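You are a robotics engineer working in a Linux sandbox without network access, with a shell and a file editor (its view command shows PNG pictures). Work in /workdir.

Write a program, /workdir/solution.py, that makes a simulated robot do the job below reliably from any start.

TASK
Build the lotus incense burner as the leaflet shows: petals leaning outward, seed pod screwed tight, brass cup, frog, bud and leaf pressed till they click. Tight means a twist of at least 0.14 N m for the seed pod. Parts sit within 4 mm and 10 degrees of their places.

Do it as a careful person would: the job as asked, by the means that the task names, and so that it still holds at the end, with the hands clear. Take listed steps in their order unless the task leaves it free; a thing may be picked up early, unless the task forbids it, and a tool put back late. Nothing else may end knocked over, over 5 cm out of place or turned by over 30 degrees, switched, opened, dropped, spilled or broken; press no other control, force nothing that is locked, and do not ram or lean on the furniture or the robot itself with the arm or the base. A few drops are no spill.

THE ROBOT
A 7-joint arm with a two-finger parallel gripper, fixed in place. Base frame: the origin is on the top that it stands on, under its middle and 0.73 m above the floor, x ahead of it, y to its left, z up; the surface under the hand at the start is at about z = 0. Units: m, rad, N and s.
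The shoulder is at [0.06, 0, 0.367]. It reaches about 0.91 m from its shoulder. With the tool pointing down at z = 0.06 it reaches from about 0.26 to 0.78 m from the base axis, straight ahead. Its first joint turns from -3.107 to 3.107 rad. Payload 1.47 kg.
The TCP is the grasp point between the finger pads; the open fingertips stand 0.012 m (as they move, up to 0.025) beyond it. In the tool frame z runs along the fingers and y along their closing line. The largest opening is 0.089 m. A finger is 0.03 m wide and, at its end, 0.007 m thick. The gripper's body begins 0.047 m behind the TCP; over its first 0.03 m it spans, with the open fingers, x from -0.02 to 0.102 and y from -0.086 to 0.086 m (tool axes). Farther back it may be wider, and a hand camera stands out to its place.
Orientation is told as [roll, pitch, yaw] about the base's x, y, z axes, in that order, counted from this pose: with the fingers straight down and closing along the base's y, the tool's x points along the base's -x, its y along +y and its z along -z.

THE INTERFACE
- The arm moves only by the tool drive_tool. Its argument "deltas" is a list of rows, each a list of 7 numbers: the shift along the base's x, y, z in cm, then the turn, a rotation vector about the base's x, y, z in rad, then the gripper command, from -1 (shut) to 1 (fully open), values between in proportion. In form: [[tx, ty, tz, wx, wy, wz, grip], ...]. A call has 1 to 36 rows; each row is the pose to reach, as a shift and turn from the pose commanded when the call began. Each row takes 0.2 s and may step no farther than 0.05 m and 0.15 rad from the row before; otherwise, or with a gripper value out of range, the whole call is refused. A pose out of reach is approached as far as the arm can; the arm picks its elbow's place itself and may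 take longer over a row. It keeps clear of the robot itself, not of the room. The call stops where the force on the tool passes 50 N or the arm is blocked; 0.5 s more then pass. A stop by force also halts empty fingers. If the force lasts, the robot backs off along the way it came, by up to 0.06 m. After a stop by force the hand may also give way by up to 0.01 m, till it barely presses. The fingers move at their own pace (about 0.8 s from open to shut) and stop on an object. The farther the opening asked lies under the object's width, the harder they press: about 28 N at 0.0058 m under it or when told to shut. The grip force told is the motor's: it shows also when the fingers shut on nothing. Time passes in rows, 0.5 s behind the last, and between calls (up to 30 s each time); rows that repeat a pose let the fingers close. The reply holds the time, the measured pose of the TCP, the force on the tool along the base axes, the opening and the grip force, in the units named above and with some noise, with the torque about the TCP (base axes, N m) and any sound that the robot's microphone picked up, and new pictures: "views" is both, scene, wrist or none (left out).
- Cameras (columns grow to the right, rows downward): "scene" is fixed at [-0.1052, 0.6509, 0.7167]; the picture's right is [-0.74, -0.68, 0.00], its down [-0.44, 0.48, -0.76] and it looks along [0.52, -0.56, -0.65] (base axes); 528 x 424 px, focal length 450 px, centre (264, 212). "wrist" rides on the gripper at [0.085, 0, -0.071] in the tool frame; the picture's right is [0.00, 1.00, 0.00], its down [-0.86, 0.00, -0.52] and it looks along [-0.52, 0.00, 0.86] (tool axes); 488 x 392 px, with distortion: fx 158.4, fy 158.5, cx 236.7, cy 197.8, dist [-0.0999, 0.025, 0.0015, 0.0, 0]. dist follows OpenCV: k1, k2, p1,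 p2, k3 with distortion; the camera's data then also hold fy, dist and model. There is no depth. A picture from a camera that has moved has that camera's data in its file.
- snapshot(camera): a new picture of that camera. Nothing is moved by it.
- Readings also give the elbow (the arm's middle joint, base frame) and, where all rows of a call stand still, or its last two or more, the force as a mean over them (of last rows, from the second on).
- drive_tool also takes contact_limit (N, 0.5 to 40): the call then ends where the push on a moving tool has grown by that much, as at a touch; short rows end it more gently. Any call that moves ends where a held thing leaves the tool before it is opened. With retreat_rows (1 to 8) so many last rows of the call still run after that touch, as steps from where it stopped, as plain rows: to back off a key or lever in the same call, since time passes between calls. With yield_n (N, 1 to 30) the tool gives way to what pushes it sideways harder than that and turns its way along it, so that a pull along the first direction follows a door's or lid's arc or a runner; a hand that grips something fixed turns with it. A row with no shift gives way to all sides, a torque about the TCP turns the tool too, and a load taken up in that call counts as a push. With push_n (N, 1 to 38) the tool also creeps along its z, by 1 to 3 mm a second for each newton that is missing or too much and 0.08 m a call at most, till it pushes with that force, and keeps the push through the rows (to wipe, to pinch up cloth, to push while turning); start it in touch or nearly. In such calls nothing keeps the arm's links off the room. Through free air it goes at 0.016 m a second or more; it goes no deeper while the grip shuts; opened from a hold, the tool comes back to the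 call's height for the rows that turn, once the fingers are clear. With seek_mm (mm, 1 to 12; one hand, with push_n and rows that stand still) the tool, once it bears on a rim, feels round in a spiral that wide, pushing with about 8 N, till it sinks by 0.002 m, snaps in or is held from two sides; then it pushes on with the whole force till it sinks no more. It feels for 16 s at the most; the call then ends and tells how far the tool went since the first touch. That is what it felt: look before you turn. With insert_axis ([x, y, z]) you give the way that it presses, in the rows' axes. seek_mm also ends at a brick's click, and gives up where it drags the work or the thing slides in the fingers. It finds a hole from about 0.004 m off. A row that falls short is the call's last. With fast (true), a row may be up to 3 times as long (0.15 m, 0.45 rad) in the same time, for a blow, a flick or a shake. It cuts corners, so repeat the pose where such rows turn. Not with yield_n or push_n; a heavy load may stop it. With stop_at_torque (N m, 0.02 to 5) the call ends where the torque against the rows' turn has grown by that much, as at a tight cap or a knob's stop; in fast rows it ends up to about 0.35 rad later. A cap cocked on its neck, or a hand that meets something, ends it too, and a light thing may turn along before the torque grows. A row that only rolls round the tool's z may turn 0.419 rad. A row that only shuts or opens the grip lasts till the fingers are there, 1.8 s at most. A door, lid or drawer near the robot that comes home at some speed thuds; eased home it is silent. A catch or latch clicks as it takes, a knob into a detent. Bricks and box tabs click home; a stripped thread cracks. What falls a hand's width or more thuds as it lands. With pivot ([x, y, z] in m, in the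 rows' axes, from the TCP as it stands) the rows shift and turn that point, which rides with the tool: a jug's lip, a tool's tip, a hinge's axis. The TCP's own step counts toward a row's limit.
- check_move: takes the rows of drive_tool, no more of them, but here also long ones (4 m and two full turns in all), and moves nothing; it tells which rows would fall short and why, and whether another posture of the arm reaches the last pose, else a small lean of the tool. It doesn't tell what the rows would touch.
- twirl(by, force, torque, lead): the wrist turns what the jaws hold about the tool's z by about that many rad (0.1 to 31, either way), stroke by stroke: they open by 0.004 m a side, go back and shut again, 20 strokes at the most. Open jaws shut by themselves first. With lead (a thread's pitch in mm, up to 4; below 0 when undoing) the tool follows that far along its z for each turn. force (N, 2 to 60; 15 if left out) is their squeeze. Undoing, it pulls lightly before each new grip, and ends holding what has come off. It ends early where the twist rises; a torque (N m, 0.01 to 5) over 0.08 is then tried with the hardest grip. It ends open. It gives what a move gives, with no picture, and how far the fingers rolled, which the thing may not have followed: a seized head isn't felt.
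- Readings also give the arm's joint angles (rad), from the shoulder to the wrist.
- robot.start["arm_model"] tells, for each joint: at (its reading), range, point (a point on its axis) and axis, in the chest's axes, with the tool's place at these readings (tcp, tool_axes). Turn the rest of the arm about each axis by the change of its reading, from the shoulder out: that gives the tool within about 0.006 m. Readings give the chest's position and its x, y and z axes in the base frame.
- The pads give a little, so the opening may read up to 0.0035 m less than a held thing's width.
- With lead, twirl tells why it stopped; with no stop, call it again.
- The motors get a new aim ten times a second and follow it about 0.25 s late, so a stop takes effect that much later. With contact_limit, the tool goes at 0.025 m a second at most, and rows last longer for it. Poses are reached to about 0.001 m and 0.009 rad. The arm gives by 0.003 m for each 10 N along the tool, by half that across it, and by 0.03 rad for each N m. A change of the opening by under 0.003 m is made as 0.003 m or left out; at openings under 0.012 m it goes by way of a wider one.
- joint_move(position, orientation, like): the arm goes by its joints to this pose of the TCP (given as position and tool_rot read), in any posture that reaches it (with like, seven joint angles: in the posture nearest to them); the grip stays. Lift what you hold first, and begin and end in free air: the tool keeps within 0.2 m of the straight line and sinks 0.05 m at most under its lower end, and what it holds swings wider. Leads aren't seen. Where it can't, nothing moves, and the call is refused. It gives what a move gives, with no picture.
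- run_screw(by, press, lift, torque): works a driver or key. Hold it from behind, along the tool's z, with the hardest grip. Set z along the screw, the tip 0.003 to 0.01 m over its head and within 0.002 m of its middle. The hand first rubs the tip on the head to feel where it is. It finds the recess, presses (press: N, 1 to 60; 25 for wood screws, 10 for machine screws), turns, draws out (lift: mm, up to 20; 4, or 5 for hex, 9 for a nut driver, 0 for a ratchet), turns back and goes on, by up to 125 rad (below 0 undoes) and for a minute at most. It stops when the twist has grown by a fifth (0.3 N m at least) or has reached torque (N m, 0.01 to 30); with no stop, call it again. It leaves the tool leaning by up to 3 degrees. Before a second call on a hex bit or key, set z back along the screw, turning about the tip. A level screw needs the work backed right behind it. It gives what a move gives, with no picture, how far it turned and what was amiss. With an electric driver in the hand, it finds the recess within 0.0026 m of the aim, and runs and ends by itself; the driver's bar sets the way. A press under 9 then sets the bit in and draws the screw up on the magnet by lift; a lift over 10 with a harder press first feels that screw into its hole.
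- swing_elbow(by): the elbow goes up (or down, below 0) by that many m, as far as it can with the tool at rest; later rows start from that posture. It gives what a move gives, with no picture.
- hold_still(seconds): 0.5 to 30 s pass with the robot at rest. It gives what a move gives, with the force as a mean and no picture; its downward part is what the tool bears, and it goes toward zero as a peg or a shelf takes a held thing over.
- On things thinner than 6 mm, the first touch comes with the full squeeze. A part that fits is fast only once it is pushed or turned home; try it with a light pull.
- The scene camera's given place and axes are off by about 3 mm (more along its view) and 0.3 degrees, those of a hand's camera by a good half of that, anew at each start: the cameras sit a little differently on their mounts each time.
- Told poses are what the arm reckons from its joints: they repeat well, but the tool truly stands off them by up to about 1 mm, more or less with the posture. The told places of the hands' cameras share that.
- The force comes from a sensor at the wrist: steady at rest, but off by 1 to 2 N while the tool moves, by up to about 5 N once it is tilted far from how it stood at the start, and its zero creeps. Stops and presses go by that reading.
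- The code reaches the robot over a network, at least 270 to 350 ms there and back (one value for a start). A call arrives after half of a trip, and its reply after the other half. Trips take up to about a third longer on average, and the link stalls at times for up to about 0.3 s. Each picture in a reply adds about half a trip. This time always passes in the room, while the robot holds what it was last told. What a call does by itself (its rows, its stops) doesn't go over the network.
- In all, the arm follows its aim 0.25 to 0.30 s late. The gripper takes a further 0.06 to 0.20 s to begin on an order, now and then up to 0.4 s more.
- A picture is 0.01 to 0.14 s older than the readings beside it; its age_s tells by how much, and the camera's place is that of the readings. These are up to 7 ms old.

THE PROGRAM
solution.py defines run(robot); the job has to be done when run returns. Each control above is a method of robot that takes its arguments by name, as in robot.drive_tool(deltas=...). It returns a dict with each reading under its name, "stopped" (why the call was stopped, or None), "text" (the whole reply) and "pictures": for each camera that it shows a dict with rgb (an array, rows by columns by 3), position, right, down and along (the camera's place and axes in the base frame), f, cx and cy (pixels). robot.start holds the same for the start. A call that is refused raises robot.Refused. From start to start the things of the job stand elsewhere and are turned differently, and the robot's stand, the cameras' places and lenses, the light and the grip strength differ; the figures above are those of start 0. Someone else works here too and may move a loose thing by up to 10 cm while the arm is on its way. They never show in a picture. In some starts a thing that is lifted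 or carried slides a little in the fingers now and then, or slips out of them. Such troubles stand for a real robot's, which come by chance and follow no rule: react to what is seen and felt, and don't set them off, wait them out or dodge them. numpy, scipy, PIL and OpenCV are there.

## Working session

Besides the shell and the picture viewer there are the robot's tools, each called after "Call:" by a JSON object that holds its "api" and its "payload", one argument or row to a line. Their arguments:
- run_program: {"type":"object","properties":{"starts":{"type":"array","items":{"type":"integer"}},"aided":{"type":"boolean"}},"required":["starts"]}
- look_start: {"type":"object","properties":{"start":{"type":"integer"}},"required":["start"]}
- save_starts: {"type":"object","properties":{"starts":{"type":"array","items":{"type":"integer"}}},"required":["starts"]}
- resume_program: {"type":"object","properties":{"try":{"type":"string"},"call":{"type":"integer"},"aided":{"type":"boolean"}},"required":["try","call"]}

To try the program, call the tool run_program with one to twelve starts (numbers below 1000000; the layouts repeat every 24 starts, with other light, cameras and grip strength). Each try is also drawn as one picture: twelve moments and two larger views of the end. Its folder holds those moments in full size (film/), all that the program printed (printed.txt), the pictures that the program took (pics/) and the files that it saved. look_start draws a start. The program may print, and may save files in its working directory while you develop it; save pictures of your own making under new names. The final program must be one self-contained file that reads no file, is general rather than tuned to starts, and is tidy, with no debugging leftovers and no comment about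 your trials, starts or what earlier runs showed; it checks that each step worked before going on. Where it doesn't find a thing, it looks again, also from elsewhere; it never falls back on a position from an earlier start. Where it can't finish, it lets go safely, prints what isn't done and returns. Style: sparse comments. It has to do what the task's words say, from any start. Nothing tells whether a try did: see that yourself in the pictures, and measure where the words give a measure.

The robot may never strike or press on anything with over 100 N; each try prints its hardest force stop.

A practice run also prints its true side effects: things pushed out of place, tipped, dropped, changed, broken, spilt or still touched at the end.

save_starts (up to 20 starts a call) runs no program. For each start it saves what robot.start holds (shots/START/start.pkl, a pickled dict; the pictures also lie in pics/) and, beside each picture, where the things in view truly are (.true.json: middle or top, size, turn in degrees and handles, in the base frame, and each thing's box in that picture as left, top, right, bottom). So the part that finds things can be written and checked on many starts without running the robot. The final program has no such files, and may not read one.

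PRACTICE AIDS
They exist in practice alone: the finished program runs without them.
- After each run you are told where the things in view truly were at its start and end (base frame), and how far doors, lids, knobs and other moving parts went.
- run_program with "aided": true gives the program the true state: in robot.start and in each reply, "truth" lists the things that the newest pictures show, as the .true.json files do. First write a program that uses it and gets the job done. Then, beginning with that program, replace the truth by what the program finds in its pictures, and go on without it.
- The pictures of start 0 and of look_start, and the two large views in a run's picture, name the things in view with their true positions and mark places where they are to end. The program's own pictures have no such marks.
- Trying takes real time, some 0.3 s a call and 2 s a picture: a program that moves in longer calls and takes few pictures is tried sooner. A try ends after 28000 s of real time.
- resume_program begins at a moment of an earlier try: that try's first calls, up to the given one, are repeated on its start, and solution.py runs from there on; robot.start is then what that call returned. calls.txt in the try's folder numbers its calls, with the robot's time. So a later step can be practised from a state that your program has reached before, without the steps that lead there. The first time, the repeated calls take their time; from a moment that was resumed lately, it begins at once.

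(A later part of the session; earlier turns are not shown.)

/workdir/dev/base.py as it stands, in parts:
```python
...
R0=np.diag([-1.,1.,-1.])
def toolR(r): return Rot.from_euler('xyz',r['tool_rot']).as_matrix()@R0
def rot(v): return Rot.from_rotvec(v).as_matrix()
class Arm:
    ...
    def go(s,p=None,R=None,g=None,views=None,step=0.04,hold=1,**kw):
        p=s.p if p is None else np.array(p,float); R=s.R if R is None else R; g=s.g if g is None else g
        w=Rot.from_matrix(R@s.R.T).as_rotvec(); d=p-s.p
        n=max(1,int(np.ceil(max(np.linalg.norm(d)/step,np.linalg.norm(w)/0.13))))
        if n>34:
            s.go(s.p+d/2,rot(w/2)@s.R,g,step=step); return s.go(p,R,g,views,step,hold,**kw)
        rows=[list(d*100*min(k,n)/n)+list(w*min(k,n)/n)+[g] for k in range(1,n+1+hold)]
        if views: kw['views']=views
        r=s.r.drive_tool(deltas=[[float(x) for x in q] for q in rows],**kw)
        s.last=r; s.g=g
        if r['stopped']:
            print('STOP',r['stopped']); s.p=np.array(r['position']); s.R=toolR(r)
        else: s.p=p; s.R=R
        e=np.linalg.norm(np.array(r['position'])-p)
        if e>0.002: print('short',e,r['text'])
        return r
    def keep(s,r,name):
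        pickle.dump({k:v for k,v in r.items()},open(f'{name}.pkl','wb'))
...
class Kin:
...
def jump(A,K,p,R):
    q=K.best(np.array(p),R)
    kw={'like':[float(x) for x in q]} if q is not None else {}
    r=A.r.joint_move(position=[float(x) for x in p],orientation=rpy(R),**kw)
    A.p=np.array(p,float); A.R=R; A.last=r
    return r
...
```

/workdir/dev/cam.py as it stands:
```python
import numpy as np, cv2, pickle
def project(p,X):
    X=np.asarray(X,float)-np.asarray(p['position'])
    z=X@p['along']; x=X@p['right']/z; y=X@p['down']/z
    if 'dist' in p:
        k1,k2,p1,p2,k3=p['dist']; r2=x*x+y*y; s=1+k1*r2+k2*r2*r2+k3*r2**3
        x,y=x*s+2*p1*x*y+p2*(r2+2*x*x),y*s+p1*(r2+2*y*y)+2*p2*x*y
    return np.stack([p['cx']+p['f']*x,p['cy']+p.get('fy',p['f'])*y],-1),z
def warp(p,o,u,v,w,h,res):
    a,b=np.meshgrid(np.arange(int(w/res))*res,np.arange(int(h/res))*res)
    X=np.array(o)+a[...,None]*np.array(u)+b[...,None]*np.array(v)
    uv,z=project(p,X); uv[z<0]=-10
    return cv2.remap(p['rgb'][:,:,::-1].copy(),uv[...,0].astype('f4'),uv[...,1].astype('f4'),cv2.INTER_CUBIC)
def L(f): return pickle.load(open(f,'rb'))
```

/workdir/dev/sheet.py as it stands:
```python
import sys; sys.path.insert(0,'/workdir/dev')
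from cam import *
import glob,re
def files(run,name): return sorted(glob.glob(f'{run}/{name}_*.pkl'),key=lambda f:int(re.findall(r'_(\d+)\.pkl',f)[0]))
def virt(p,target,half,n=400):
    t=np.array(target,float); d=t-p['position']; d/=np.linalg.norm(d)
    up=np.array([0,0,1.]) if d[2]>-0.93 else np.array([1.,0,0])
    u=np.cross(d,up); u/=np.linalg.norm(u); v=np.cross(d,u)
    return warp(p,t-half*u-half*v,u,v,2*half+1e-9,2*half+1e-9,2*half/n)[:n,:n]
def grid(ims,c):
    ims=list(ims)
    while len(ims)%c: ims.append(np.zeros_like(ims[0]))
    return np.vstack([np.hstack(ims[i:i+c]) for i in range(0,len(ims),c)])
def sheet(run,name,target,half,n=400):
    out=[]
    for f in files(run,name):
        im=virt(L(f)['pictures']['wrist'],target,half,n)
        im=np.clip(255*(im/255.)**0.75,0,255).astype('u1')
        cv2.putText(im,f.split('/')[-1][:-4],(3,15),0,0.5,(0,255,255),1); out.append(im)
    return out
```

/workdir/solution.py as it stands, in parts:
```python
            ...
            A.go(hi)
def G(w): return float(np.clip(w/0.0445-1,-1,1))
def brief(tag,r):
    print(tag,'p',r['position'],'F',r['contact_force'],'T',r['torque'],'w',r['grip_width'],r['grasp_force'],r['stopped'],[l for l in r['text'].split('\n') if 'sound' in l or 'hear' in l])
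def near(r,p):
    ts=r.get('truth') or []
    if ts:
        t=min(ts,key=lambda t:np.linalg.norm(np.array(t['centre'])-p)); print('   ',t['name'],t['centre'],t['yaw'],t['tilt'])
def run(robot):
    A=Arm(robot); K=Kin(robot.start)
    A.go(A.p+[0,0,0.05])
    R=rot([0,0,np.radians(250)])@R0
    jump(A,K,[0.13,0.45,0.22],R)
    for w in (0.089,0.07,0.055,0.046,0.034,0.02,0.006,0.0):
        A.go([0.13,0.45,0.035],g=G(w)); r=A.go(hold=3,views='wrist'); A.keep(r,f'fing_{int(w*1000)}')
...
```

View /workdir/view/a.png

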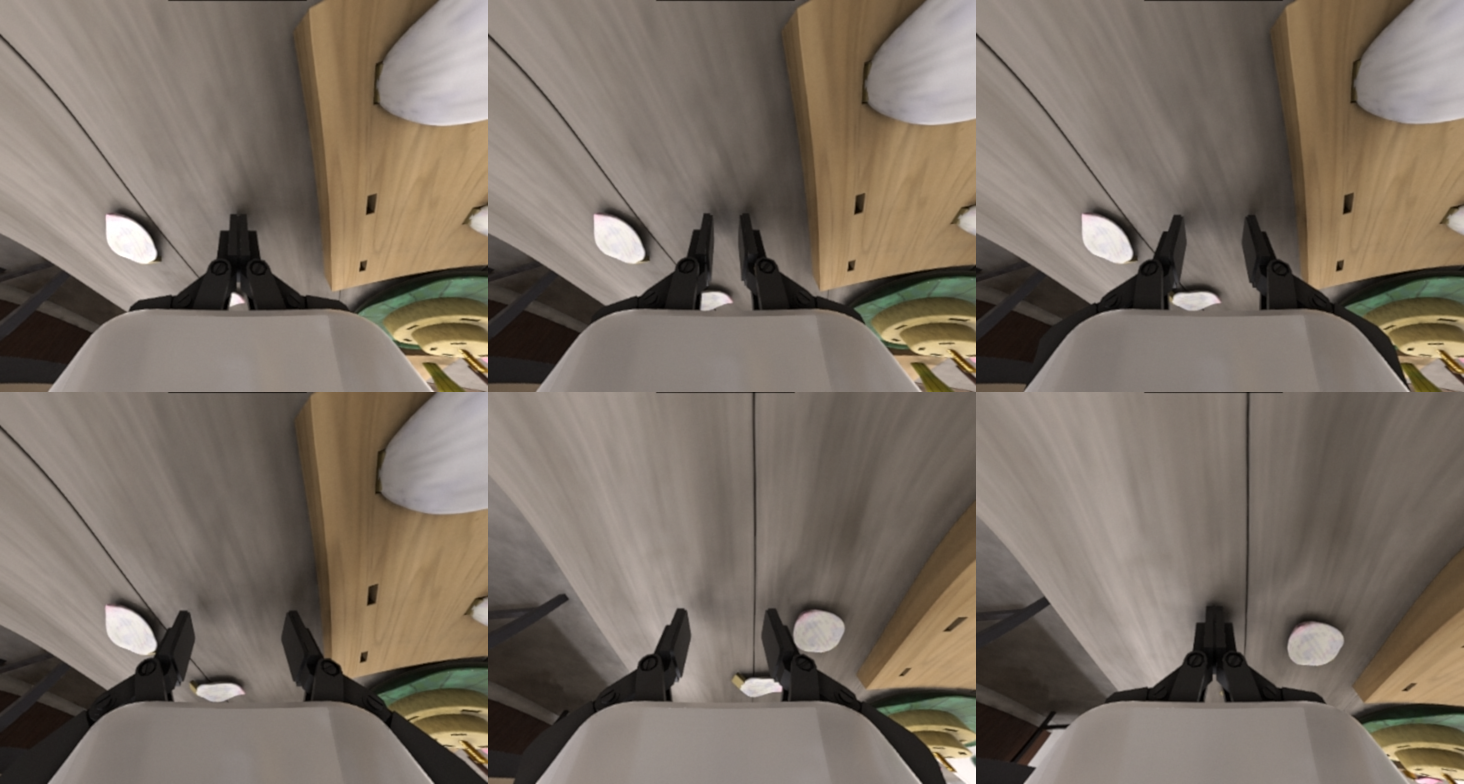

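```bash
cd /workdir
python3 - <<'EOF'
s=open('dev/base.py').read()
s=s.replace("print('STOP',r['stopped']); ","").replace("if e>0.002: print('short',e,r['text'])","if e>0.004 and not r['stopped']: print('short',round(e,4),r['text'].split('\\n')[-1][:150]); s.p=np.array(r['position']); s.R=toolR(r)")
s+='''
def G(w): return float(np.clip(w/0.0445-1,-1,1))
def brief(tag,r):
    extra=[l[:160] for l in r['text'].split('\\n') if not l.startswith(('t:','position','tool_rot','contact_f','mean f','torque','grip_w','grasp_f','joint','elbow','chest'))]
    print(tag,'p',r['position'],'F',r['contact_force'],'T',r['torque'],'w',r['grip_width'],r['grasp_force'],extra)
def near(r,p,name='',show=True):
    ts=[t for t in r.get('truth') or [] if name in t['name']]
    if ts:
        t=min(ts,key=lambda t:np.linalg.norm(np.array(t['centre'])-p))
        if show: print('   ',t['name'],t['centre'],t['yaw'],t['tilt'])
        return t
'''
open('dev/base.py','w').write(s)
EOF
cat dev/base.py > solution.py; cat >> solution.py <<'EOF'
def run(robot):
    A=Arm(robot); K=Kin(robot.start)
    A.go(A.p+[0,0,0.05])
    R=rot([0,0,np.radians(250)])@R0
    jump(A,K,[0.05,0.46,0.22],R)
    c=np.array([0.032,0.463,0])
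    for k in range(3):
        r=A.go([c[0],c[1],0.06],g=G(0.058),views='both'); t=near(r,c,'white'); yaw=np.radians(t['yaw']); c=np.array(t['centre'])*[1,1,0]+[-0.0006,0,0]+rot([0,0,yaw])@[0.0025,0,0]
        R=rot([0,0,yaw+np.pi])@R0
        A.go(c+[0,0,0.06],R)
    r=A.go(c+[0,0,0.0255],step=0.004); brief('down',r)
    r=A.go(g=-1,hold=4,views='both'); brief('shut',r); A.keep(r,'e_1'); near(r,c)
    r=A.go(c+[0,0,0.1],views='both'); brief('up',r); A.keep(r,'e_2'); near(r,A.p)
    c=np.array([0.03,0.6,0]); yaw=np.radians(90)
    R=rot([0,0,yaw+np.pi])@R0
    R2=rot(rot([0,0,yaw])@[0,-0.9,0])@R
    r=A.go(c+[0,0,0.075],R2,views='both'); brief('tilted',r); A.keep(r,'e_3'); near(r,A.p)
    for z in np.arange(0.047,0.03,-0.0015):
        r=A.go(c+[0,0,z],step=0.002,hold=3,views='wrist'); brief(f'z{z:.4f}',r); near(r,A.p)
    A.keep(r,'e_4')
    r=A.go(c+[0,0,0.1],views='both');A.keep(r,'e_5'); near(r,A.p)
    A.go(g=G(0.06),hold=3)
    A.go([0.2,0.4,0.25],R)
    # face grasp of standing pink
    lean=np.radians(17)
    R=rot([0,lean,0])@rot([0,0,np.pi/2])@R0
    tip=np.array([0.2278+0.0225,-0.0848,0.0697])
    p=tip+R[:,2]*(0.018-0.025)+[0.0005,0,0]
    jump(A,K,p+[0,0,0.15],R)
    r=A.go(p-R[:,2]*0.04,g=G(0.018),views='both'); A.keep(r,'f_0'); near(r,A.p,'pink')
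    r=A.go(p,step=0.005,views='both'); A.keep(r,'f_1'); brief('at',r); near(r,A.p,'pink')
    r=A.go(g=-1,hold=4,views='both'); A.keep(r,'f_2'); brief('shut',r); near(r,A.p,'pink')
    r=A.go(p+[0,0,0.016],step=0.003,views='both'); A.keep(r,'f_3'); brief('up',r); near(r,A.p,'pink')
    for dx,dy in ((0,0),(0.4,0),(0.8,0),(1.2,0),(1.8,0),(-0.4,0),(-0.8,0),(-1.2,0),(-1.8,0),(0,0.5),(0,1),(0,1.8),(0,-0.5),(0,-1),(0,-1.8)):
        d=np.array([dx,dy,0])/1000
        A.go(p+d+[0,0,0.016],step=0.004)
        r=A.go(p+d+[0,0,0.004],step=0.001,contact_limit=3,hold=0); brief(f'{dx},{dy} z={(r["position"][2]-p[2])*1000:.1f}',r)
        A.p=np.r_[(p+d)[:2],A.p[2]]; A.R=R
        A.go(p+d+[0,0,0.016],step=0.004)
    r=A.go(views='both'); A.keep(r,'f_4');near(r,A.p,'pink')
EOF
```

```text
(no output)
```

Call:
{"api": "run_program", "payload": {
  "starts": [10],
  "aided": true
}}

```text
start 10: the program ran to its end; ended at 156 s after 78 calls; force stops 0; side effects: lotus inner1 is still touched; picture: runs/008_start10/film.png
truly, at the start (base frame, m): lotus leaf dish middle [0.34, 0.184, 0.028], turned -85.0 degrees; small pink petal middle [0.31, -0.254, 0.005], turned -144.0 degrees; small pink petal middle [0.238, -0.085, 0.039], turned 0.0 degrees; small pink petal middle [0.169, -0.19, 0.005], turned -118.0 degrees; small pink petal middle [0.491, -0.043, 0.005], turned 136.0 degrees; small pink petal middle [0.551, -0.143, 0.005], turned 71.0 degrees; large white petal middle [0.246, 0.519, 0.037], turned 0.0 degrees; large white petal middle [0.032, 0.463, 0.006], turned 86.0 degrees; large white petal middle [0.065, 0.345, 0.006], turned -24.0 degrees; large white petal middle [0.321, 0.482, 0.037], turned 0.0 degrees; large white petal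 middle [0.321, 0.408, 0.037], turned 0.0 degrees; incense cone middle [0.495, -0.142, 0.017], turned 17.0 degrees; seed pod middle [0.378, -0.025, 0.041], turned 90.0 degrees; brass incense cup middle [0.458, -0.05, 0.01], turned 80.0 degrees; lotus bud middle [0.378, -0.138, 0.066], turned -90.0 degrees; lotus leaf middle [0.475, 0.496, 0.015], turned -113.0 degrees
truly, at the end (base frame, m): lotus leaf dish middle [0.34, 0.184, 0.028], turned -85.0 degrees; small pink petal middle [0.31, -0.254, 0.005], turned -144.0 degrees; small pink petal middle [0.237, -0.087, 0.056], turned 0.0 degrees; small pink petal middle [0.169, -0.19, 0.005], turned -118.0 degrees; small pink petal middle [0.491, -0.043, 0.005], turned 136.0 degrees; small pink petal middle [0.551, -0.143, 0.005], turned 71.0 degrees; large white petal middle [0.246, 0.519, 0.037], turned 0.0 degrees; large white petal middle [0.052, 0.611, 0.006], turned 97.0 degrees; large white petal middle [0.065, 0.345, 0.006], turned -24.0 degrees; large white petal middle [0.321, 0.482, 0.037], turned 0.0 degrees; large white petal middle [0.321, 0.408, 0.037], turned 0.0 degrees; incense cone middle [0.495, -0.142, 0.017], turned 17.0 degrees; seed pod middle [0.377, -0.025, 0.041], turned 90.0 degrees; brass incense cup middle [0.458, -0.05, 0.01], turned 80.0 degrees; lotus bud middle [0.377, -0.141, 0.065], turned -90.0 degrees; lotus leaf middle [0.475, 0.496, 0.015], turned -113.0 degrees
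 -0.2] T [0.09, -0.09, -0.03] w 0.0057 27.2 ["stopped in row 7: the force on the tool changed by as much as was asked; the commanded pose now lies on the row's line, as far along as the tool got"]
-0.8,0 z=11.1 p [0.2518, -0.0847, 0.0875] F [-0.5, -0.7, 0.2] T [0.07, -0.06, -0.02] w 0.0057 27.2 ["stopped in row 7: the force on the tool changed by as much as was asked; the commanded pose now lies on the row's line, as far along as the tool got"]
-1.2,0 z=11.2 p [0.252, -0.0847, 0.0876] F [-0.7, -0.5, 0.3] T [0.04, -0.07, -0.02] w 0.0057 26.5 ["stopped in row 7: the force on the tool changed by as much as was asked; the commanded pose now lies on the row's line, as far along as the tool got"]
-1.8,0 z=11.0 p [0.2516, -0.0852, 0.0874] F [-0.6, -0.4, 0.3] T [0.1, -0.1, -0.04] w 0.0057 26.7 ["stopped in row 7: the force on the tool changed by as much as was asked; the commanded pose now lies on the row's line, as far along as the tool got"]
0,0.5 z=10.9 p [0.2536, -0.0843, 0.0873] F [-0.3, -0.5, 0.0] T [0.08, -0.06, -0.02] w 0.0057 27.0 ["stopped in row 8: the force on the tool changed by as much as was asked; the commanded pose now lies on the row's line, as far along as the tool got"]
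0,1 z=10.8 p [0.2529, -0.0837, 0.0872] F [-0.3, -0.8, 0.5] T [0.08, -0.12, -0.02] w 0.0057 26.7 ["stopped in row 7: the force on the tool changed by as much as was asked; the commanded pose now lies on the row's line, as far along as the tool got"]
0,1.8 z=10.9 p [0.2531, -0.0831, 0.0873] F [-0.6, -0.6, 0.1] T [0.1, -0.06, -0.03] w 0.0057 26.9 ["stopped in row 7: the force on the tool changed by as much as was asked; the commanded pose now lies on the row's line, as far along as the tool got"]
0,-0.5 z=10.7 p [0.2534, -0.085, 0.0871] F [-0.5, -0.5, 0.4] T [0.09, -0.04, -0.03] w 0.0057 27.3 ["stopped in row 7: the force on the tool changed by as much as was asked; the commanded pose now lies on the row's line, as far along as the tool got"]
0,-1 z=10.8 p [0.2533, -0.0855, 0.0872] F [-0.5, -0.6, 0.1] T [0.06, -0.1, -0.02] w 0.0057 27.0 ["stopped in row 7: the force on the tool changed by as much as was asked; the commanded pose now lies on the row's line, as far along as the tool got"]
0,-1.8 z=10.6 p [0.2536, -0.0865, 0.087] F [-0.8, -0.4, 0.2] T [0.05, -0.1, -0.02] w 0.0057 26.9 ["stopped in row 8: the force on the tool changed by as much as was asked; the commanded pose now lies on the row's line, as far along as the tool got"]
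    small pink petal [0.237, -0.087, 0.056] 0.0 7
```

```bash
cd /workdir; sed -e 's/stopped in row.*//' runs/008_start10/printed.txt | cut -c1-130 | head -62; python3 -c "
import sys; sys.path.insert(0,'dev')
from sheet import *
r='runs/008_start10'
ims=[cv2.resize(L(f)['pictures']['wrist']['rgb'][150:310,160:320,::-1],(400,400),interpolation=cv2.INTER_CUBIC) for f in files(r,'e')[:4]+files(r,'f')[1:]]
cv2.imwrite('view/a.png',grid(ims,4))
"
```

```text
    large white petal [0.032, 0.463, 0.006] 86.0 52
    large white petal [0.032, 0.463, 0.006] 86.0 52
    large white petal [0.032, 0.463, 0.006] 86.0 52
down p [0.0321, 0.4656, 0.0254] F [-0.2, 0.0, 0.2] T [0.01, -0.03, 0.01] w 0.058 0.1 []
shut p [0.032, 0.4656, 0.0258] F [-0.3, -0.1, 0.4] T [0.0, -0.03, 0.01] w 0.0447 28.1 []
    large white petal [0.032, 0.463, 0.006] 86.0 52
up p [0.0318, 0.4651, 0.1004] F [-0.1, 0.1, -0.1] T [-0.01, -0.01, 0.0] w 0.0447 27.3 []
    large white petal [0.032, 0.463, 0.081] 86.0 52
tilted p [0.0301, 0.6001, 0.075] F [-2.3, 2.6, -1.7] T [-0.07, -0.22, -0.26] w 0.0447 27.9 []
    large white petal [0.03, 0.614, 0.061] 90.0 0
z0.0470 p [0.03, 0.5999, 0.047] F [-2.5, 2.4, -1.9] T [-0.04, -0.23, -0.28] w 0.0447 27.1 []
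    large white petal [0.03, 0.614, 0.033] 90.0 0
z0.0455 p [0.0299, 0.6002, 0.046] F [-2.5, 2.6, -1.9] T [-0.05, -0.23, -0.28] w 0.0447 27.6 []
    large white petal [0.03, 0.614, 0.032] 90.0 0
z0.0440 p [0.0299, 0.6002, 0.0439] F [-2.3, 2.6, -1.8] T [-0.06, -0.22, -0.26] w 0.0447 26.9 []
    large white petal [0.03, 0.614, 0.03] 90.0 0
z0.0425 p [0.0299, 0.6003, 0.0436] F [-2.2, 3.0, 0.5] T [-0.03, -0.2, -0.26] w 0.0447 27.7 []
    large white petal [0.03, 0.614, 0.03] 90.0 0
z0.0410 p [0.0299, 0.6004, 0.0436] F [-2.1, 2.0, 3.1] T [-0.1, -0.19, -0.26] w 0.0447 27.7 []
    large white petal [0.03, 0.614, 0.03] 90.0 0
z0.0395 p [0.0299, 0.6014, 0.0431] F [-2.1, 2.0, 5.0] T [-0.07, -0.18, -0.26] w 0.0447 27.4 []
    large white petal [0.03, 0.615, 0.029] 90.0 2
short 0.0051 chest axes: [[1.0, 0.0, 0.0], [0.0, 1.0, 0.0002], [0.0, -0.0002, 1.0]]
z0.0380 p [0.0299, 0.6017, 0.0428] F [-1.8, 2.8, 6.2] T [-0.06, -0.17, -0.26] w 0.0447 27.9 []
    large white petal [0.03, 0.615, 0.029] 90.0 2
short 0.0061 chest axes: [[1.0, 0.0, 0.0], [0.0, 1.0, 0.0003], [0.0, -0.0003, 1.0]]
z0.0365 p [0.03, 0.6035, 0.0415] F [-2.4, 6.5, 11.4] T [0.08, -0.19, -0.27] w 0.0447 27.1 []
    large white petal [0.03, 0.617, 0.028] 90.0 6
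short 0.0068 chest axes: [[1.0, 0.0, 0.0], [0.0, 1.0, 0.0004], [0.0, -0.0004, 1.0]]
z0.0350 p [0.0299, 0.6048, 0.0398] F [-2.5, 10.7, 16.2] T [0.16, -0.25, -0.31] w 0.0447 27.8 []
    large white petal [0.03, 0.618, 0.027] 91.0 9
short 0.0094 chest axes: [[1.0, 0.0, 0.0], [0.0, 1.0, 0.0002], [0.0, -0.0002, 1.0]]
z0.0335 p [0.0304, 0.5939, 0.0264] F [-2.3, 3.8, 10.7] T [-0.01, -0.26, -0.25] w 0.0451 28.2 []
    large white petal [0.031, 0.604, 0.014] 91.0 38
short 0.0077 chest axes: [[1.0, 0.0, 0.0], [0.0, 1.0, 0.0001], [0.0, -0.0001, 1.0]]
z0.0320 p [0.0302, 0.5945, 0.0266] F [-1.2, -1.1, 4.4] T [-0.09, -0.2, -0.24] w 0.0451 27.9 []
    large white petal [0.031, 0.605, 0.014] 91.0 39
z0.0305 p [0.0302, 0.6016, 0.0287] F [-2.4, 2.5, -2.0] T [-0.03, -0.23, -0.28] w 0.0451 28.1 []
    large white petal [0.03, 0.612, 0.016] 91.0 39
    large white petal [0.029, 0.611, 0.085] 91.0 39
    small pink petal [0.238, -0.085, 0.039] 0.0 2
at p [0.2527, -0.0849, 0.076] F [-0.6, -0.8, 0.2] T [0.12, -0.09, -0.03] w 0.0176 0.1 []
    small pink petal [0.238, -0.085, 0.039] 0.0 2
shut p [0.2529, -0.0849, 0.0761] F [-0.9, -0.8, 0.2] T [0.1, -0.14, 0.0] w 0.0057 26.2 []
    small pink petal [0.238, -0.085, 0.039] 0.0 2
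up p [0.253, -0.0849, 0.092] F [-0.5, -0.8, -0.4] T [0.12, -0.06, -0.05] w 0.0057 26.7 []
    small pink petal [0.238, -0.085, 0.055] 0.0 3
0,0 z=3.7 p [0.2533, -0.0849, 0.0801] F [-0.5, -0.6, 0.0] T [0.07, -0.1, -0.02] w 0.0057 26.7 []
0.4,0 z=3.7 p [0.2536, -0.0849, 0.0801] F [-0.5, -0.6, -0.1] T [0.09, -0.11, -0.02] w 0.0057 26.9 []
0.8,0 z=3.8 p [0.2538, -0.0847, 0.0802] F [-0.5, -0.6, 0.1] T [0.11, -0.05, -0.01] w 0.0057 27.1 ["
1.2,0 z=4.1 p [0.2539, -0.0848, 0.0805] F [-0.8, -0.1, 0.3] T [0.03, -0.08, 0.01] w 0.0057 27.5 ["
1.8,0 z=4.8 p [0.2548, -0.0848, 0.0812] F [-0.7, -0.4, 0.1] T [0.07, -0.05, 0.01] w 0.0057 27.5 ["
-0.4,0 z=11.2 p [0.2526, -0.0849, 0.0876] F [-0.5, -0.5, -0.2] T [0.09, -0.09, -0.03] w 0.0057 27.2 ["
-0.8,0 z=11.1 p [0.2518, -0.0847, 0.0875] F [-0.5, -0.7, 0.2] T [0.07, -0.06, -0.02] w 0.0057 27.2 ["
-1.2,0 z=11.2 p [0.252, -0.0847, 0.0876] F [-0.7, -0.5, 0.3] T [0.04, -0.07, -0.02] w 0.0057 26.5 ["
-1.8,0 z=11.0 p [0.2516, -0.0852, 0.0874] F [-0.6, -0.4, 0.3] T [0.1, -0.1, -0.04] w 0.0057 26.7 ["
0,0.5 z=10.9 p [0.2536, -0.0843, 0.0873] F [-0.3, -0.5, 0.0] T [0.08, -0.06, -0.02] w 0.0057 27.0 ["
0,1 z=10.8 p [0.2529, -0.0837, 0.0872] F [-0.3, -0.8, 0.5] T [0.08, -0.12, -0.02] w 0.0057 26.7 ["
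0,1.8 z=10.9 p [0.2531, -0.0831, 0.0873] F [-0.6, -0.6, 0.1] T [0.1, -0.06, -0.03] w 0.0057 26.9 ["
0,-0.5 z=10.7 p [0.2534, -0.085, 0.0871] F [-0.5, -0.5, 0.4] T [0.09, -0.04, -0.03] w 0.0057 27.3 ["
0,-1 z=10.8 p [0.2533, -0.0855, 0.0872] F [-0.5, -0.6, 0.1] T [0.06, -0.1, -0.02] w 0.0057 27.0 ["
0,-1.8 z=10.6 p [0.2536, -0.0865, 0.087] F [-0.8, -0.4, 0.2] T [0.05, -0.1, -0.02] w 0.0057 26.9 ["
```

View /workdir/view/a.png

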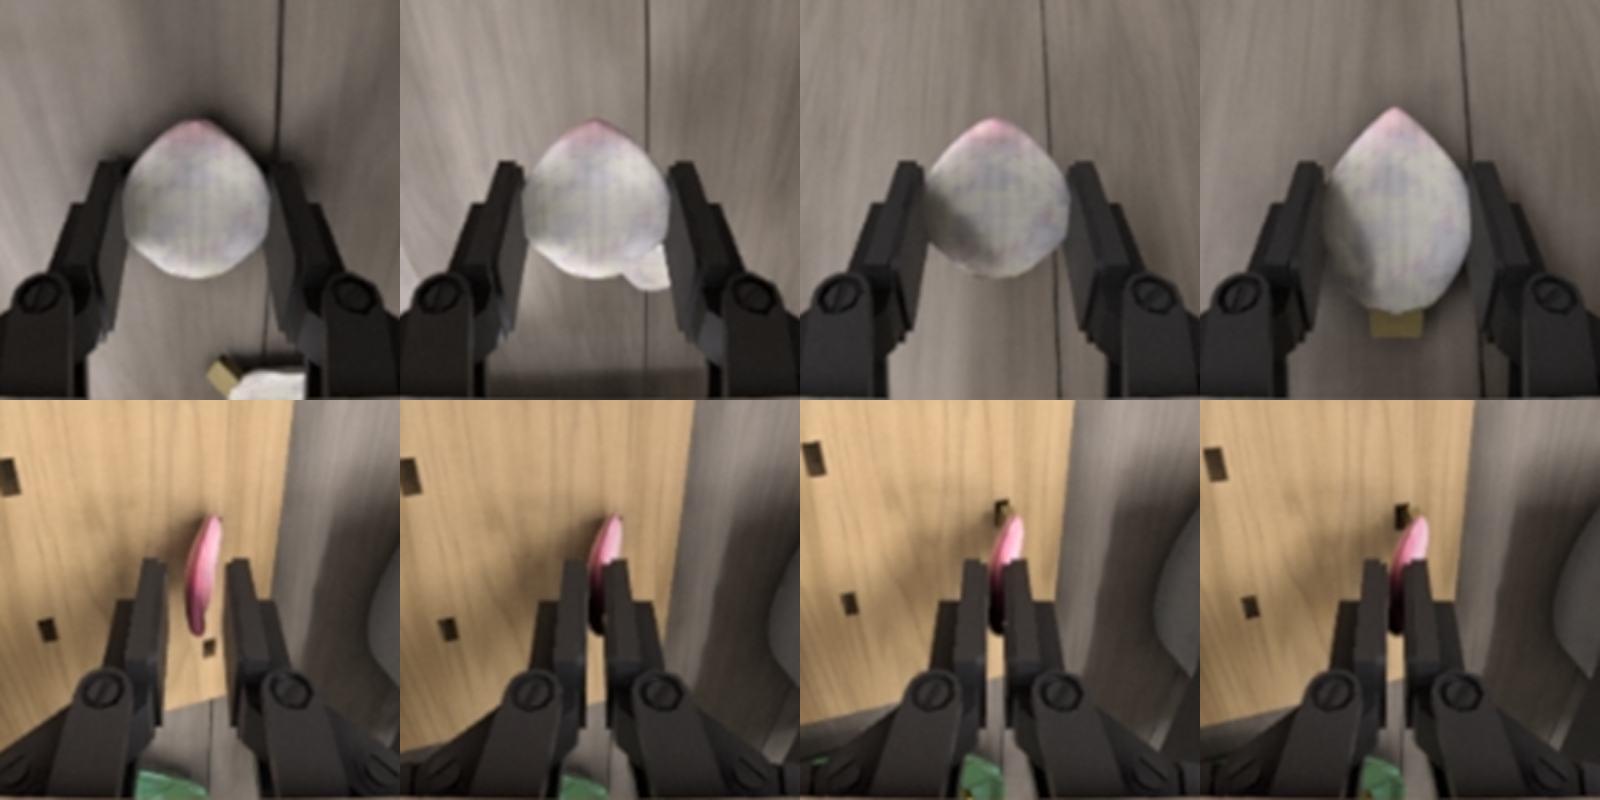

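```bash
cd /workdir
cat dev/base.py > solution.py; cat >> solution.py <<'EOF'
def run(robot):
    A=Arm(robot); K=Kin(robot.start)
    A.go(A.p+[0,0,0.05])
    R=rot([0,0,0.01])@R0
    p=np.array([0.3204-0.0176+0.0165,0.4082,0.0412+0.018])
    jump(A,K,p+[0,0,0.15],R)
    r=A.go(p+[0,0,0.05],R0,g=G(0.056),views='both'); near(r,p,'white')
    r=A.go(p,step=0.005); brief('at',r)
    r=A.go(g=-1,hold=4,views='both'); A.keep(r,'f_2'); brief('shut',r); near(r,A.p,'white')
    r=A.go(p+[0,0,0.016],step=0.003,views='both'); A.keep(r,'f_3'); brief('up',r); near(r,A.p,'white')
    for dx,dy in [(x,0) for x in (0,.4,.8,1.2,1.6,2.2,-.4,-.8,-1.2,-1.6,-2.2)]+[(0,y) for y in (0,.4,.8,1.2,1.6,2.2,-.4,-.8,-1.2,-1.6,-2.2)]:
        d=np.array([dx,dy,0])/1000
        A.go(p+d+[0,0,0.016],step=0.004)
        r=A.go(p+d+[0,0,0.009],step=0.0006,contact_limit=2,hold=1,views='wrist')
        c=(r['pictures']['wrist']['position']-A.R@np.array([.0852,0,-.0703])-p)*1000
        print(dx,dy,c.round(2),r['contact_force'],bool(r['stopped']),near(r,A.p,'white',False)['tilt'])
        A.p=np.r_[(p+d)[:2],A.p[2]]; A.R=R0
        A.go(p+d+[0,0,0.016],step=0.004)
    for dx,dy in ((2,1),(-1.5,-2)):
        A.go(p+[dx/1000,dy/1000,0.015],step=0.004)
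        r=robot.drive_tool(deltas=[[0,0,0,0,0,0,-1]]*6,push_n=3,seek_mm=4,insert_axis=[0,0,-1],views='wrist'); brief('seek',r); near(r,A.p,'white'); print(r['t'],(np.array(r['position'])-p)*1000, r['text'].split('\n')[-1])
        A.p=np.array(r['position']); A.R=toolR(r); A.go(A.p+[0,0,0.016],step=0.003)
    A.go(p+[0,0,0.2])
    for x,z,tilt,yaw in ((0.19,0.04,0,180),(0.19,0.04,-15,180),(0.19,0.04,-15,90),(0.21,0.04,0,180),(0.23,0.04,0,180),(0.215,0.097,17,90),(0.24,0.08,0,180),(0.24,0.08,0,0),(0.26,0.097,17,90)):
        Rt=rot([0,np.radians(tilt)*-1,0])@rot([0,0,np.radians(yaw)])@R0
        d=(np.array([x,0.04,z])-A.p)*100; w=Rot.from_matrix(Rt@A.R.T).as_rotvec()
        r=robot.check_move(deltas=[[float(d[0]),float(d[1]),0,*map(float,w),-1],[*map(float,d),*map(float,w),-1]])
        print(x,z,tilt,yaw,{k:v for k,v in r.items() if k!='pictures'})
EOF
```

```text
(no output)
```

Call:
{"api": "run_program", "payload": {
  "starts": [10],
  "aided": true
}}

```text
start 10: the program ran to its end; ended at 183 s after 88 calls; force stops 0; side effects: lotus outer4 is still touched; picture: runs/009_start10/film.png
truly, at the start (base frame, m): lotus leaf dish middle [0.34, 0.184, 0.028], turned -85.0 degrees; small pink petal middle [0.31, -0.254, 0.005], turned -144.0 degrees; small pink petal middle [0.238, -0.085, 0.039], turned 0.0 degrees; small pink petal middle [0.169, -0.19, 0.005], turned -118.0 degrees; small pink petal middle [0.491, -0.043, 0.005], turned 136.0 degrees; small pink petal middle [0.551, -0.143, 0.005], turned 71.0 degrees; large white petal middle [0.246, 0.519, 0.037], turned 0.0 degrees; large white petal middle [0.032, 0.463, 0.006], turned 86.0 degrees; large white petal middle [0.065, 0.345, 0.006], turned -24.0 degrees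; large white petal middle [0.321, 0.482, 0.037], turned 0.0 degrees; large white petal middle [0.321, 0.408, 0.037], turned 0.0 degrees; incense cone middle [0.495, -0.142, 0.017], turned 17.0 degrees; seed pod middle [0.378, -0.025, 0.041], turned 90.0 degrees; brass incense cup middle [0.458, -0.05, 0.01], turned 80.0 degrees; lotus bud middle [0.378, -0.138, 0.066], turned -90.0 degrees; lotus leaf middle [0.475, 0.496, 0.015], turned -113.0 degrees
truly, at the end (base frame, m): lotus leaf dish middle [0.34, 0.184, 0.028], turned -85.0 degrees; small pink petal middle [0.31, -0.254, 0.005], turned -144.0 degrees; small pink petal middle [0.238, -0.085, 0.039], turned 0.0 degrees; small pink petal middle [0.169, -0.19, 0.005], turned -118.0 degrees; small pink petal middle [0.491, -0.043, 0.005], turned 136.0 degrees; small pink petal middle [0.551, -0.143, 0.005], turned 71.0 degrees; large white petal middle [0.241, 0.525, 0.037], turned -2.0 degrees; large white petal middle [0.032, 0.463, 0.006], turned 86.0 degrees; large white petal middle [0.065, 0.345, 0.006], turned -24.0 degrees; large white petal middle [0.315, 0.485, 0.037], turned -2.0 degrees; large white petal middle [0.321, 0.408, 0.236], turned -2.0 degrees; incense cone middle [0.495, -0.142, 0.017], turned 17.0 degrees; seed pod middle [0.378, -0.025, 0.041], turned 90.0 degrees; brass incense cup middle [0.458, -0.05, 0.01], turned 80.0 degrees; lotus bud middle [0.378, -0.138, 0.066], turned -90.0 degrees; lotus leaf middle [0.475, 0.496, 0.015], turned -113.0 degrees
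 joint 2, 7 at its end (1 is at the shoulder); short by 0.035 m and 0.157 rad; another posture of the arm reaches the last pose)', 'truth': [{'name': 'lotus leaf dish', 'centre': [0.34, 0.184, 0.028], 'size': [0.24, 0.24, 0.055], 'yaw': -85.0, 'tilt': 0, 'foot_top_z': [0.0, 0.055]}, {'name': 'small pink petal', 'centre': [0.31, -0.254, 0.005], 'size': [0.024, 0.034, 0.064], 'yaw': -144.0, 'tilt': 69, 'foot_top_z': [-0.018, 0.028]}, {'name': 'small pink petal', 'centre': [0.238, -0.085, 0.039], 'size': [0.024, 0.034, 0.064], 'yaw': 0.0, 'tilt': 2, 'foot_top_z': [0.007, 0.071]}, {'name': 'small pink petal', 'centre': [0.169, -0.19, 0.005], 'size': [0.024, 0.034, 0.064], 'yaw': -118.0, 'tilt': 69, 'foot_top_z': [-0.018, 0.028]}, {'name': 'small pink petal', 'centre': [0.491, -0.043, 0.005], 'size': [0.024, 0.034, 0.064], 'yaw': 136.0, 'tilt': 69, 'foot_top_z': [-0.018, 0.028]}, {'name': 'small pink petal', 'centre': [0.551, -0.143, 0.005], 'size': [0.024, 0.034, 0.064], 'yaw': 71.0, 'tilt': 69, 'foot_top_z': [-0.018, 0.028]}, {'name': 'large white petal', 'centre': [0.241, 0.525, 0.037], 'size': [0.041, 0.046, 0.06], 'yaw': -2.0, 'tilt': 2, 'foot_top_z': [0.006, 0.067]}, {'name': 'large white petal', 'centre': [0.032, 0.463, 0.006], 'size': [0.041, 0.046, 0.06], 'yaw': 86.0, 'tilt': 52, 'foot_top_z': [-0.029, 0.041]}, {'name': 'large white petal', 'centre': [0.065, 0.345, 0.006], 'size': [0.041, 0.046, 0.06], 'yaw': -24.0, 'tilt': 52, 'foot_top_z': [-0.029, 0.041]}, {'name': 'large white petal', 'centre': [0.315, 0.485, 0.037], 'size': [0.041, 0.046, 0.06], 'yaw': -2.0, 'tilt': 2, 'foot_top_z': [0.006, 0.067]}, {'name': 'large white petal', 'centre': [0.321, 0.408, 0.236], 'size': [0.041, 0.046, 0.06], 'yaw': -2.0, 'tilt': 4, 'foot_top_z': [0.204, 0.267]}, {'name': 'incense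 cone', 'centre': [0.495, -0.142, 0.017], 'size': [0.013, 0.013, 0.034], 'yaw': 17.0, 'tilt': 0, 'foot_top_z': [0.0, 0.034]}, {'name': 'seed pod', 'centre': [0.378, -0.025, 0.041], 'size': [0.037, 0.037, 0.042], 'yaw': 90.0, 'tilt': 0, 'foot_top_z': [0.02, 0.062]}, {'name': 'lotus bud', 'centre': [0.378, -0.138, 0.066], 'size': [0.026, 0.026, 0.123], 'yaw': -90.0, 'tilt': 3, 'foot_top_z': [0.003, 0.128]}, {'name': 'lotus leaf', 'centre': [0.475, 0.496, 0.015], 'size': [0.054, 0.054, 0.091], 'yaw': -113.0, 'tilt': 74, 'foot_top_z': [-0.027, 0.058]}, {'name': 'burner frog', 'centre': [0.373, 0.391, 0.036], 'size': [0.034, 0.034, 0.033], 'yaw': -92.0, 'tilt': 0, 'foot_top_z': [0.02, 0.053]}]}
```

```bash
cd /workdir; sed -e "s/'truth':.*//" runs/009_start10/printed.txt | cut -c1-520
```

```text
    large white petal [0.321, 0.408, 0.037] 0.0 2
at p [0.3191, 0.4079, 0.0593] F [-0.2, 0.1, 0.1] T [-0.02, -0.03, 0.01] w 0.0561 0.2 []
shut p [0.3193, 0.4081, 0.0596] F [-0.2, 0.2, 0.4] T [-0.02, -0.03, 0.01] w 0.0451 27.6 []
    large white petal [0.321, 0.408, 0.037] 0.0 3
up p [0.3194, 0.408, 0.0753] F [-0.2, 0.2, -0.4] T [-0.02, -0.03, 0.0] w 0.0451 26.6 []
    large white petal [0.322, 0.408, 0.052] 0.0 2
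0 0 [ 0.1 -0.2  8.6] [-0.5, 0.0, -0.2] False 2
0.4 0 [ 0.2 -0.2  8.8] [-0.4, 0.0, -0.2] False 3
0.8 0 [0.3 0.  8.5] [-0.3, 0.0, -0.3] False 3
1.2 0 [ 0.8   0.03 10.2 ] [-0.4, -0.2, -0.2] True 3
1.6 0 [0.4 0.4 9.4] [-0.2, 0.2, -0.3] False 3
2.2 0 [0.7 0.2 9.6] [-0.8, 0.3, -0.3] False 3
-0.4 0 [-1.2   0.12 12.8 ] [0.0, 0.1, 0.2] True 3
-0.8 0 [-1.1   0.32 12.8 ] [-0.1, 0.1, 0.1] True 3
-1.2 0 [-2.34  0.81 12.63] [-0.1, 0.1, 0.3] True 3
-1.6 0 [-2.84  0.61 12.63] [0.0, 0.0, 0.2] True 3
-2.2 0 [-2.84  0.71 12.63] [-0.1, 0.0, 0.2] True 3
0 0 [-0.94  0.41 12.43] [-0.2, 0.3, 0.3] True 4
0 0.4 [-0.94  0.51 12.43] [-0.3, 0.1, 0.2] True 4
0 0.8 [-1.04  0.81 12.33] [-0.3, 0.3, 0.3] True 4
0 1.2 [-1.    1.32 12.3 ] [-0.1, 0.4, 0.1] True 4
0 1.6 [-0.9   1.62 12.2 ] [0.0, 0.3, 0.2] True 4
0 2.2 [-0.84  2.71 12.43] [-0.3, 0.3, 0.4] True 4
0 -0.4 [-1.04  0.21 12.23] [-0.1, 0.4, 0.2] True 4
0 -0.8 [-0.94  0.11 12.13] [-0.1, 0.3, 0.1] True 4
0 -1.2 [-0.24 -0.89 11.73] [-0.2, 0.3, 0.3] True 5
0 -1.6 [-1.04 -1.29 12.13] [-0.1, 0.2, 0.0] True 5
0 -2.2 [-0.84 -1.09 12.03] [-0.3, 0.2, -0.1] True 5
seek p [0.3103, 0.41, 0.0621] F [-1.0, -3.4, 4.7] T [-0.22, -0.03, 0.03] w 0.0451 27.1 ['the tool went since the first touch: [-0.0105, 0.001, -0.0019]']
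    large white petal [0.312, 0.41, 0.039] -2.0 3
153.7 [-9.   1.8  2.9] chest axes: [[1.0, 0.0, 0.0], [0.0, 1.0, 0.0], [0.0, 0.0, 1.0]]
seek p [0.3189, 0.41, 0.0717] F [-0.4, -0.1, 0.9] T [-0.04, -0.01, 0.01] w 0.0451 27.1 ['the tool went since the first touch: [0.0, 0.0015, -0.0001]']
    large white petal [0.321, 0.41, 0.049] -2.0 4
175.4 [-0.4  1.8 12.5] chest axes: [[1.0, 0.0, 0.0], [0.0, 1.0, 0.0], [0.0, 0.0, 1.0]]
0.19 0.04 0 180 {'stopped': None, 'text': 'would fall short: row 2 (row 2: joint 2, 4 at its end (1 is at the shoulder); short by 0.162 m and 0.0 rad; no clear posture reaches the last pose from here; it does with the tool turned by [-0.262, 0.0, 0.0] rad about the base axes)', 'would fall short': 'row 2 (row 2: joint 2, 4 at its end (1 is at the shoulder); short by 0.162 m and 0.0 rad; no clear posture reaches the last pose from here; it does with the tool turned by [-0.262, 0.0, 0.0] rad about the base axes)', 
0.19 0.04 -15 180 {'stopped': None, 'text': 'would fall short: row 2 (row 2: joint 4 at its end (1 is at the shoulder); short by 0.019 m and 0.0 rad; another posture of the arm reaches the last pose)', 'would fall short': 'row 2 (row 2: joint 4 at its end (1 is at the shoulder); short by 0.019 m and 0.0 rad; another posture of the arm reaches the last pose)', 
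0.19 0.04 -15 90 {'stopped': None, 'text': 'would fall short: row 1, 2 (row 1: joint 2, 7 at its end (1 is at the shoulder); short by 0.013 m and 0.052 rad; no clear posture reaches the last pose from here; it does with the tool turned by [-0.175, 0.192, 0.052] rad about the base axes)', 'would fall short': 'row 1, 2 (row 1: joint 2, 7 at its end (1 is at the shoulder); short by 0.013 m and 0.052 rad; no clear posture reaches the last pose from here; it does with the tool turned by [-0.175, 0.192, 0.052] rad about 
0.21 0.04 0 180 {'stopped': None, 'text': 'would fall short: row 2 (row 2: joint 2, 4 at its end (1 is at the shoulder); short by 0.133 m and 0.0 rad; another posture of the arm reaches the last pose)', 'would fall short': 'row 2 (row 2: joint 2, 4 at its end (1 is at the shoulder); short by 0.133 m and 0.0 rad; another posture of the arm reaches the last pose)', 
0.23 0.04 0 180 {'stopped': None, 'text': "would fall short: row 2 (row 2: the arm would meet the robot's body; short by 0.092 m and 0.0 rad; another posture of the arm reaches the last pose)", 'would fall short': "row 2 (row 2: the arm would meet the robot's body; short by 0.092 m and 0.0 rad; another posture of the arm reaches the last pose)", 
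0.215 0.097 17 90 {'stopped': None, 'text': 'would fall short: row 1, 2 (row 1: joint 2, 7 at its end (1 is at the shoulder); short by 0.031 m and 0.122 rad; no clear posture reaches the last pose from here; it does with the tool turned by [-0.175, 0.192, -0.052] rad about the base axes)', 'would fall short': 'row 1, 2 (row 1: joint 2, 7 at its end (1 is at the shoulder); short by 0.031 m and 0.122 rad; no clear posture reaches the last pose from here; it does with the tool turned by [-0.175, 0.192, -0.052] rad abo
0.24 0.08 0 180 {'stopped': None, 'text': "would fall short: row 2 (row 2: the arm would meet the robot's body; short by 0.071 m and 0.0 rad; another posture of the arm reaches the last pose)", 'would fall short': "row 2 (row 2: the arm would meet the robot's body; short by 0.071 m and 0.0 rad; another posture of the arm reaches the last pose)", 
0.24 0.08 0 0 {'stopped': None, 'text': 'every row is in reach', 'every row is in reach': '', 
0.26 0.097 17 90 {'stopped': None, 'text': 'would fall short: row 1, 2 (row 1: joint 2, 7 at its end (1 is at the shoulder); short by 0.035 m and 0.157 rad; another posture of the arm reaches the last pose)', 'would fall short': 'row 1, 2 (row 1: joint 2, 7 at its end (1 is at the shoulder); short by 0.035 m and 0.157 rad; another posture of the arm reaches the last pose)', 
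```

```bash
cd /workdir
cat dev/base.py > solution.py; cat >> solution.py <<'EOF'
def run(robot):
    np.set_printoptions(precision=2,suppress=True,linewidth=170)
    A=Arm(robot); K=Kin(robot.start)
    A.go(A.p+[0,0,0.05])
    R=rot([0,0,2.6])@R0
    p=np.array([0.36,0.18,0.12])
    jump(A,K,p+[0,0,0.1],R)
    def show(tag,r):
        c=r['pictures']['wrist']; C=np.stack([c['right'],c['down'],c['along']],1)@CAMR.T
        print(tag,(A.p-p)*1000,'tcp',(np.array(r['position'])-p)*1000,'cam',(c['position']-C@np.array([.0852,0,-.0703])-p)*1000,'rot',Rot.from_matrix(C@R.T).as_rotvec()*1000,r['contact_force'],r['t'])
    show('go',A.go(p,views='wrist'))
    for k in range(3): show('still',A.go(views='wrist',hold=k*3))
    for d in (0.2,0.4,0.6,0.8,1.0,0.8,0.6,0.4,0.2,0,-1,0,2,0): show('x',A.go(p+[d/1000,0,0],views='wrist'))
    for d in (0.2,0.4,0.6,0.8,0.4,0,-1,0): show('y',A.go(p+[0,d/1000,0],views='wrist'))
    for k in range(3):
        show('dn',A.go(p+[0,0,-0.007],views='wrist',step=0.0006,contact_limit=2))
        show('up',A.go(p,views='wrist',step=0.004))
    for k in range(2):
        show('dn',A.go(p+[0,0,-0.007],views='wrist',step=0.002))
        show('up',A.go(p,views='wrist',step=0.004))
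    for d in ([.05,0,0],[0,.05,0],[-.05,0,0],[0,0,.05]):
        A.go(p+d); show('back',A.go(p,views='wrist'))
EOF
```

```text
(no output)
```

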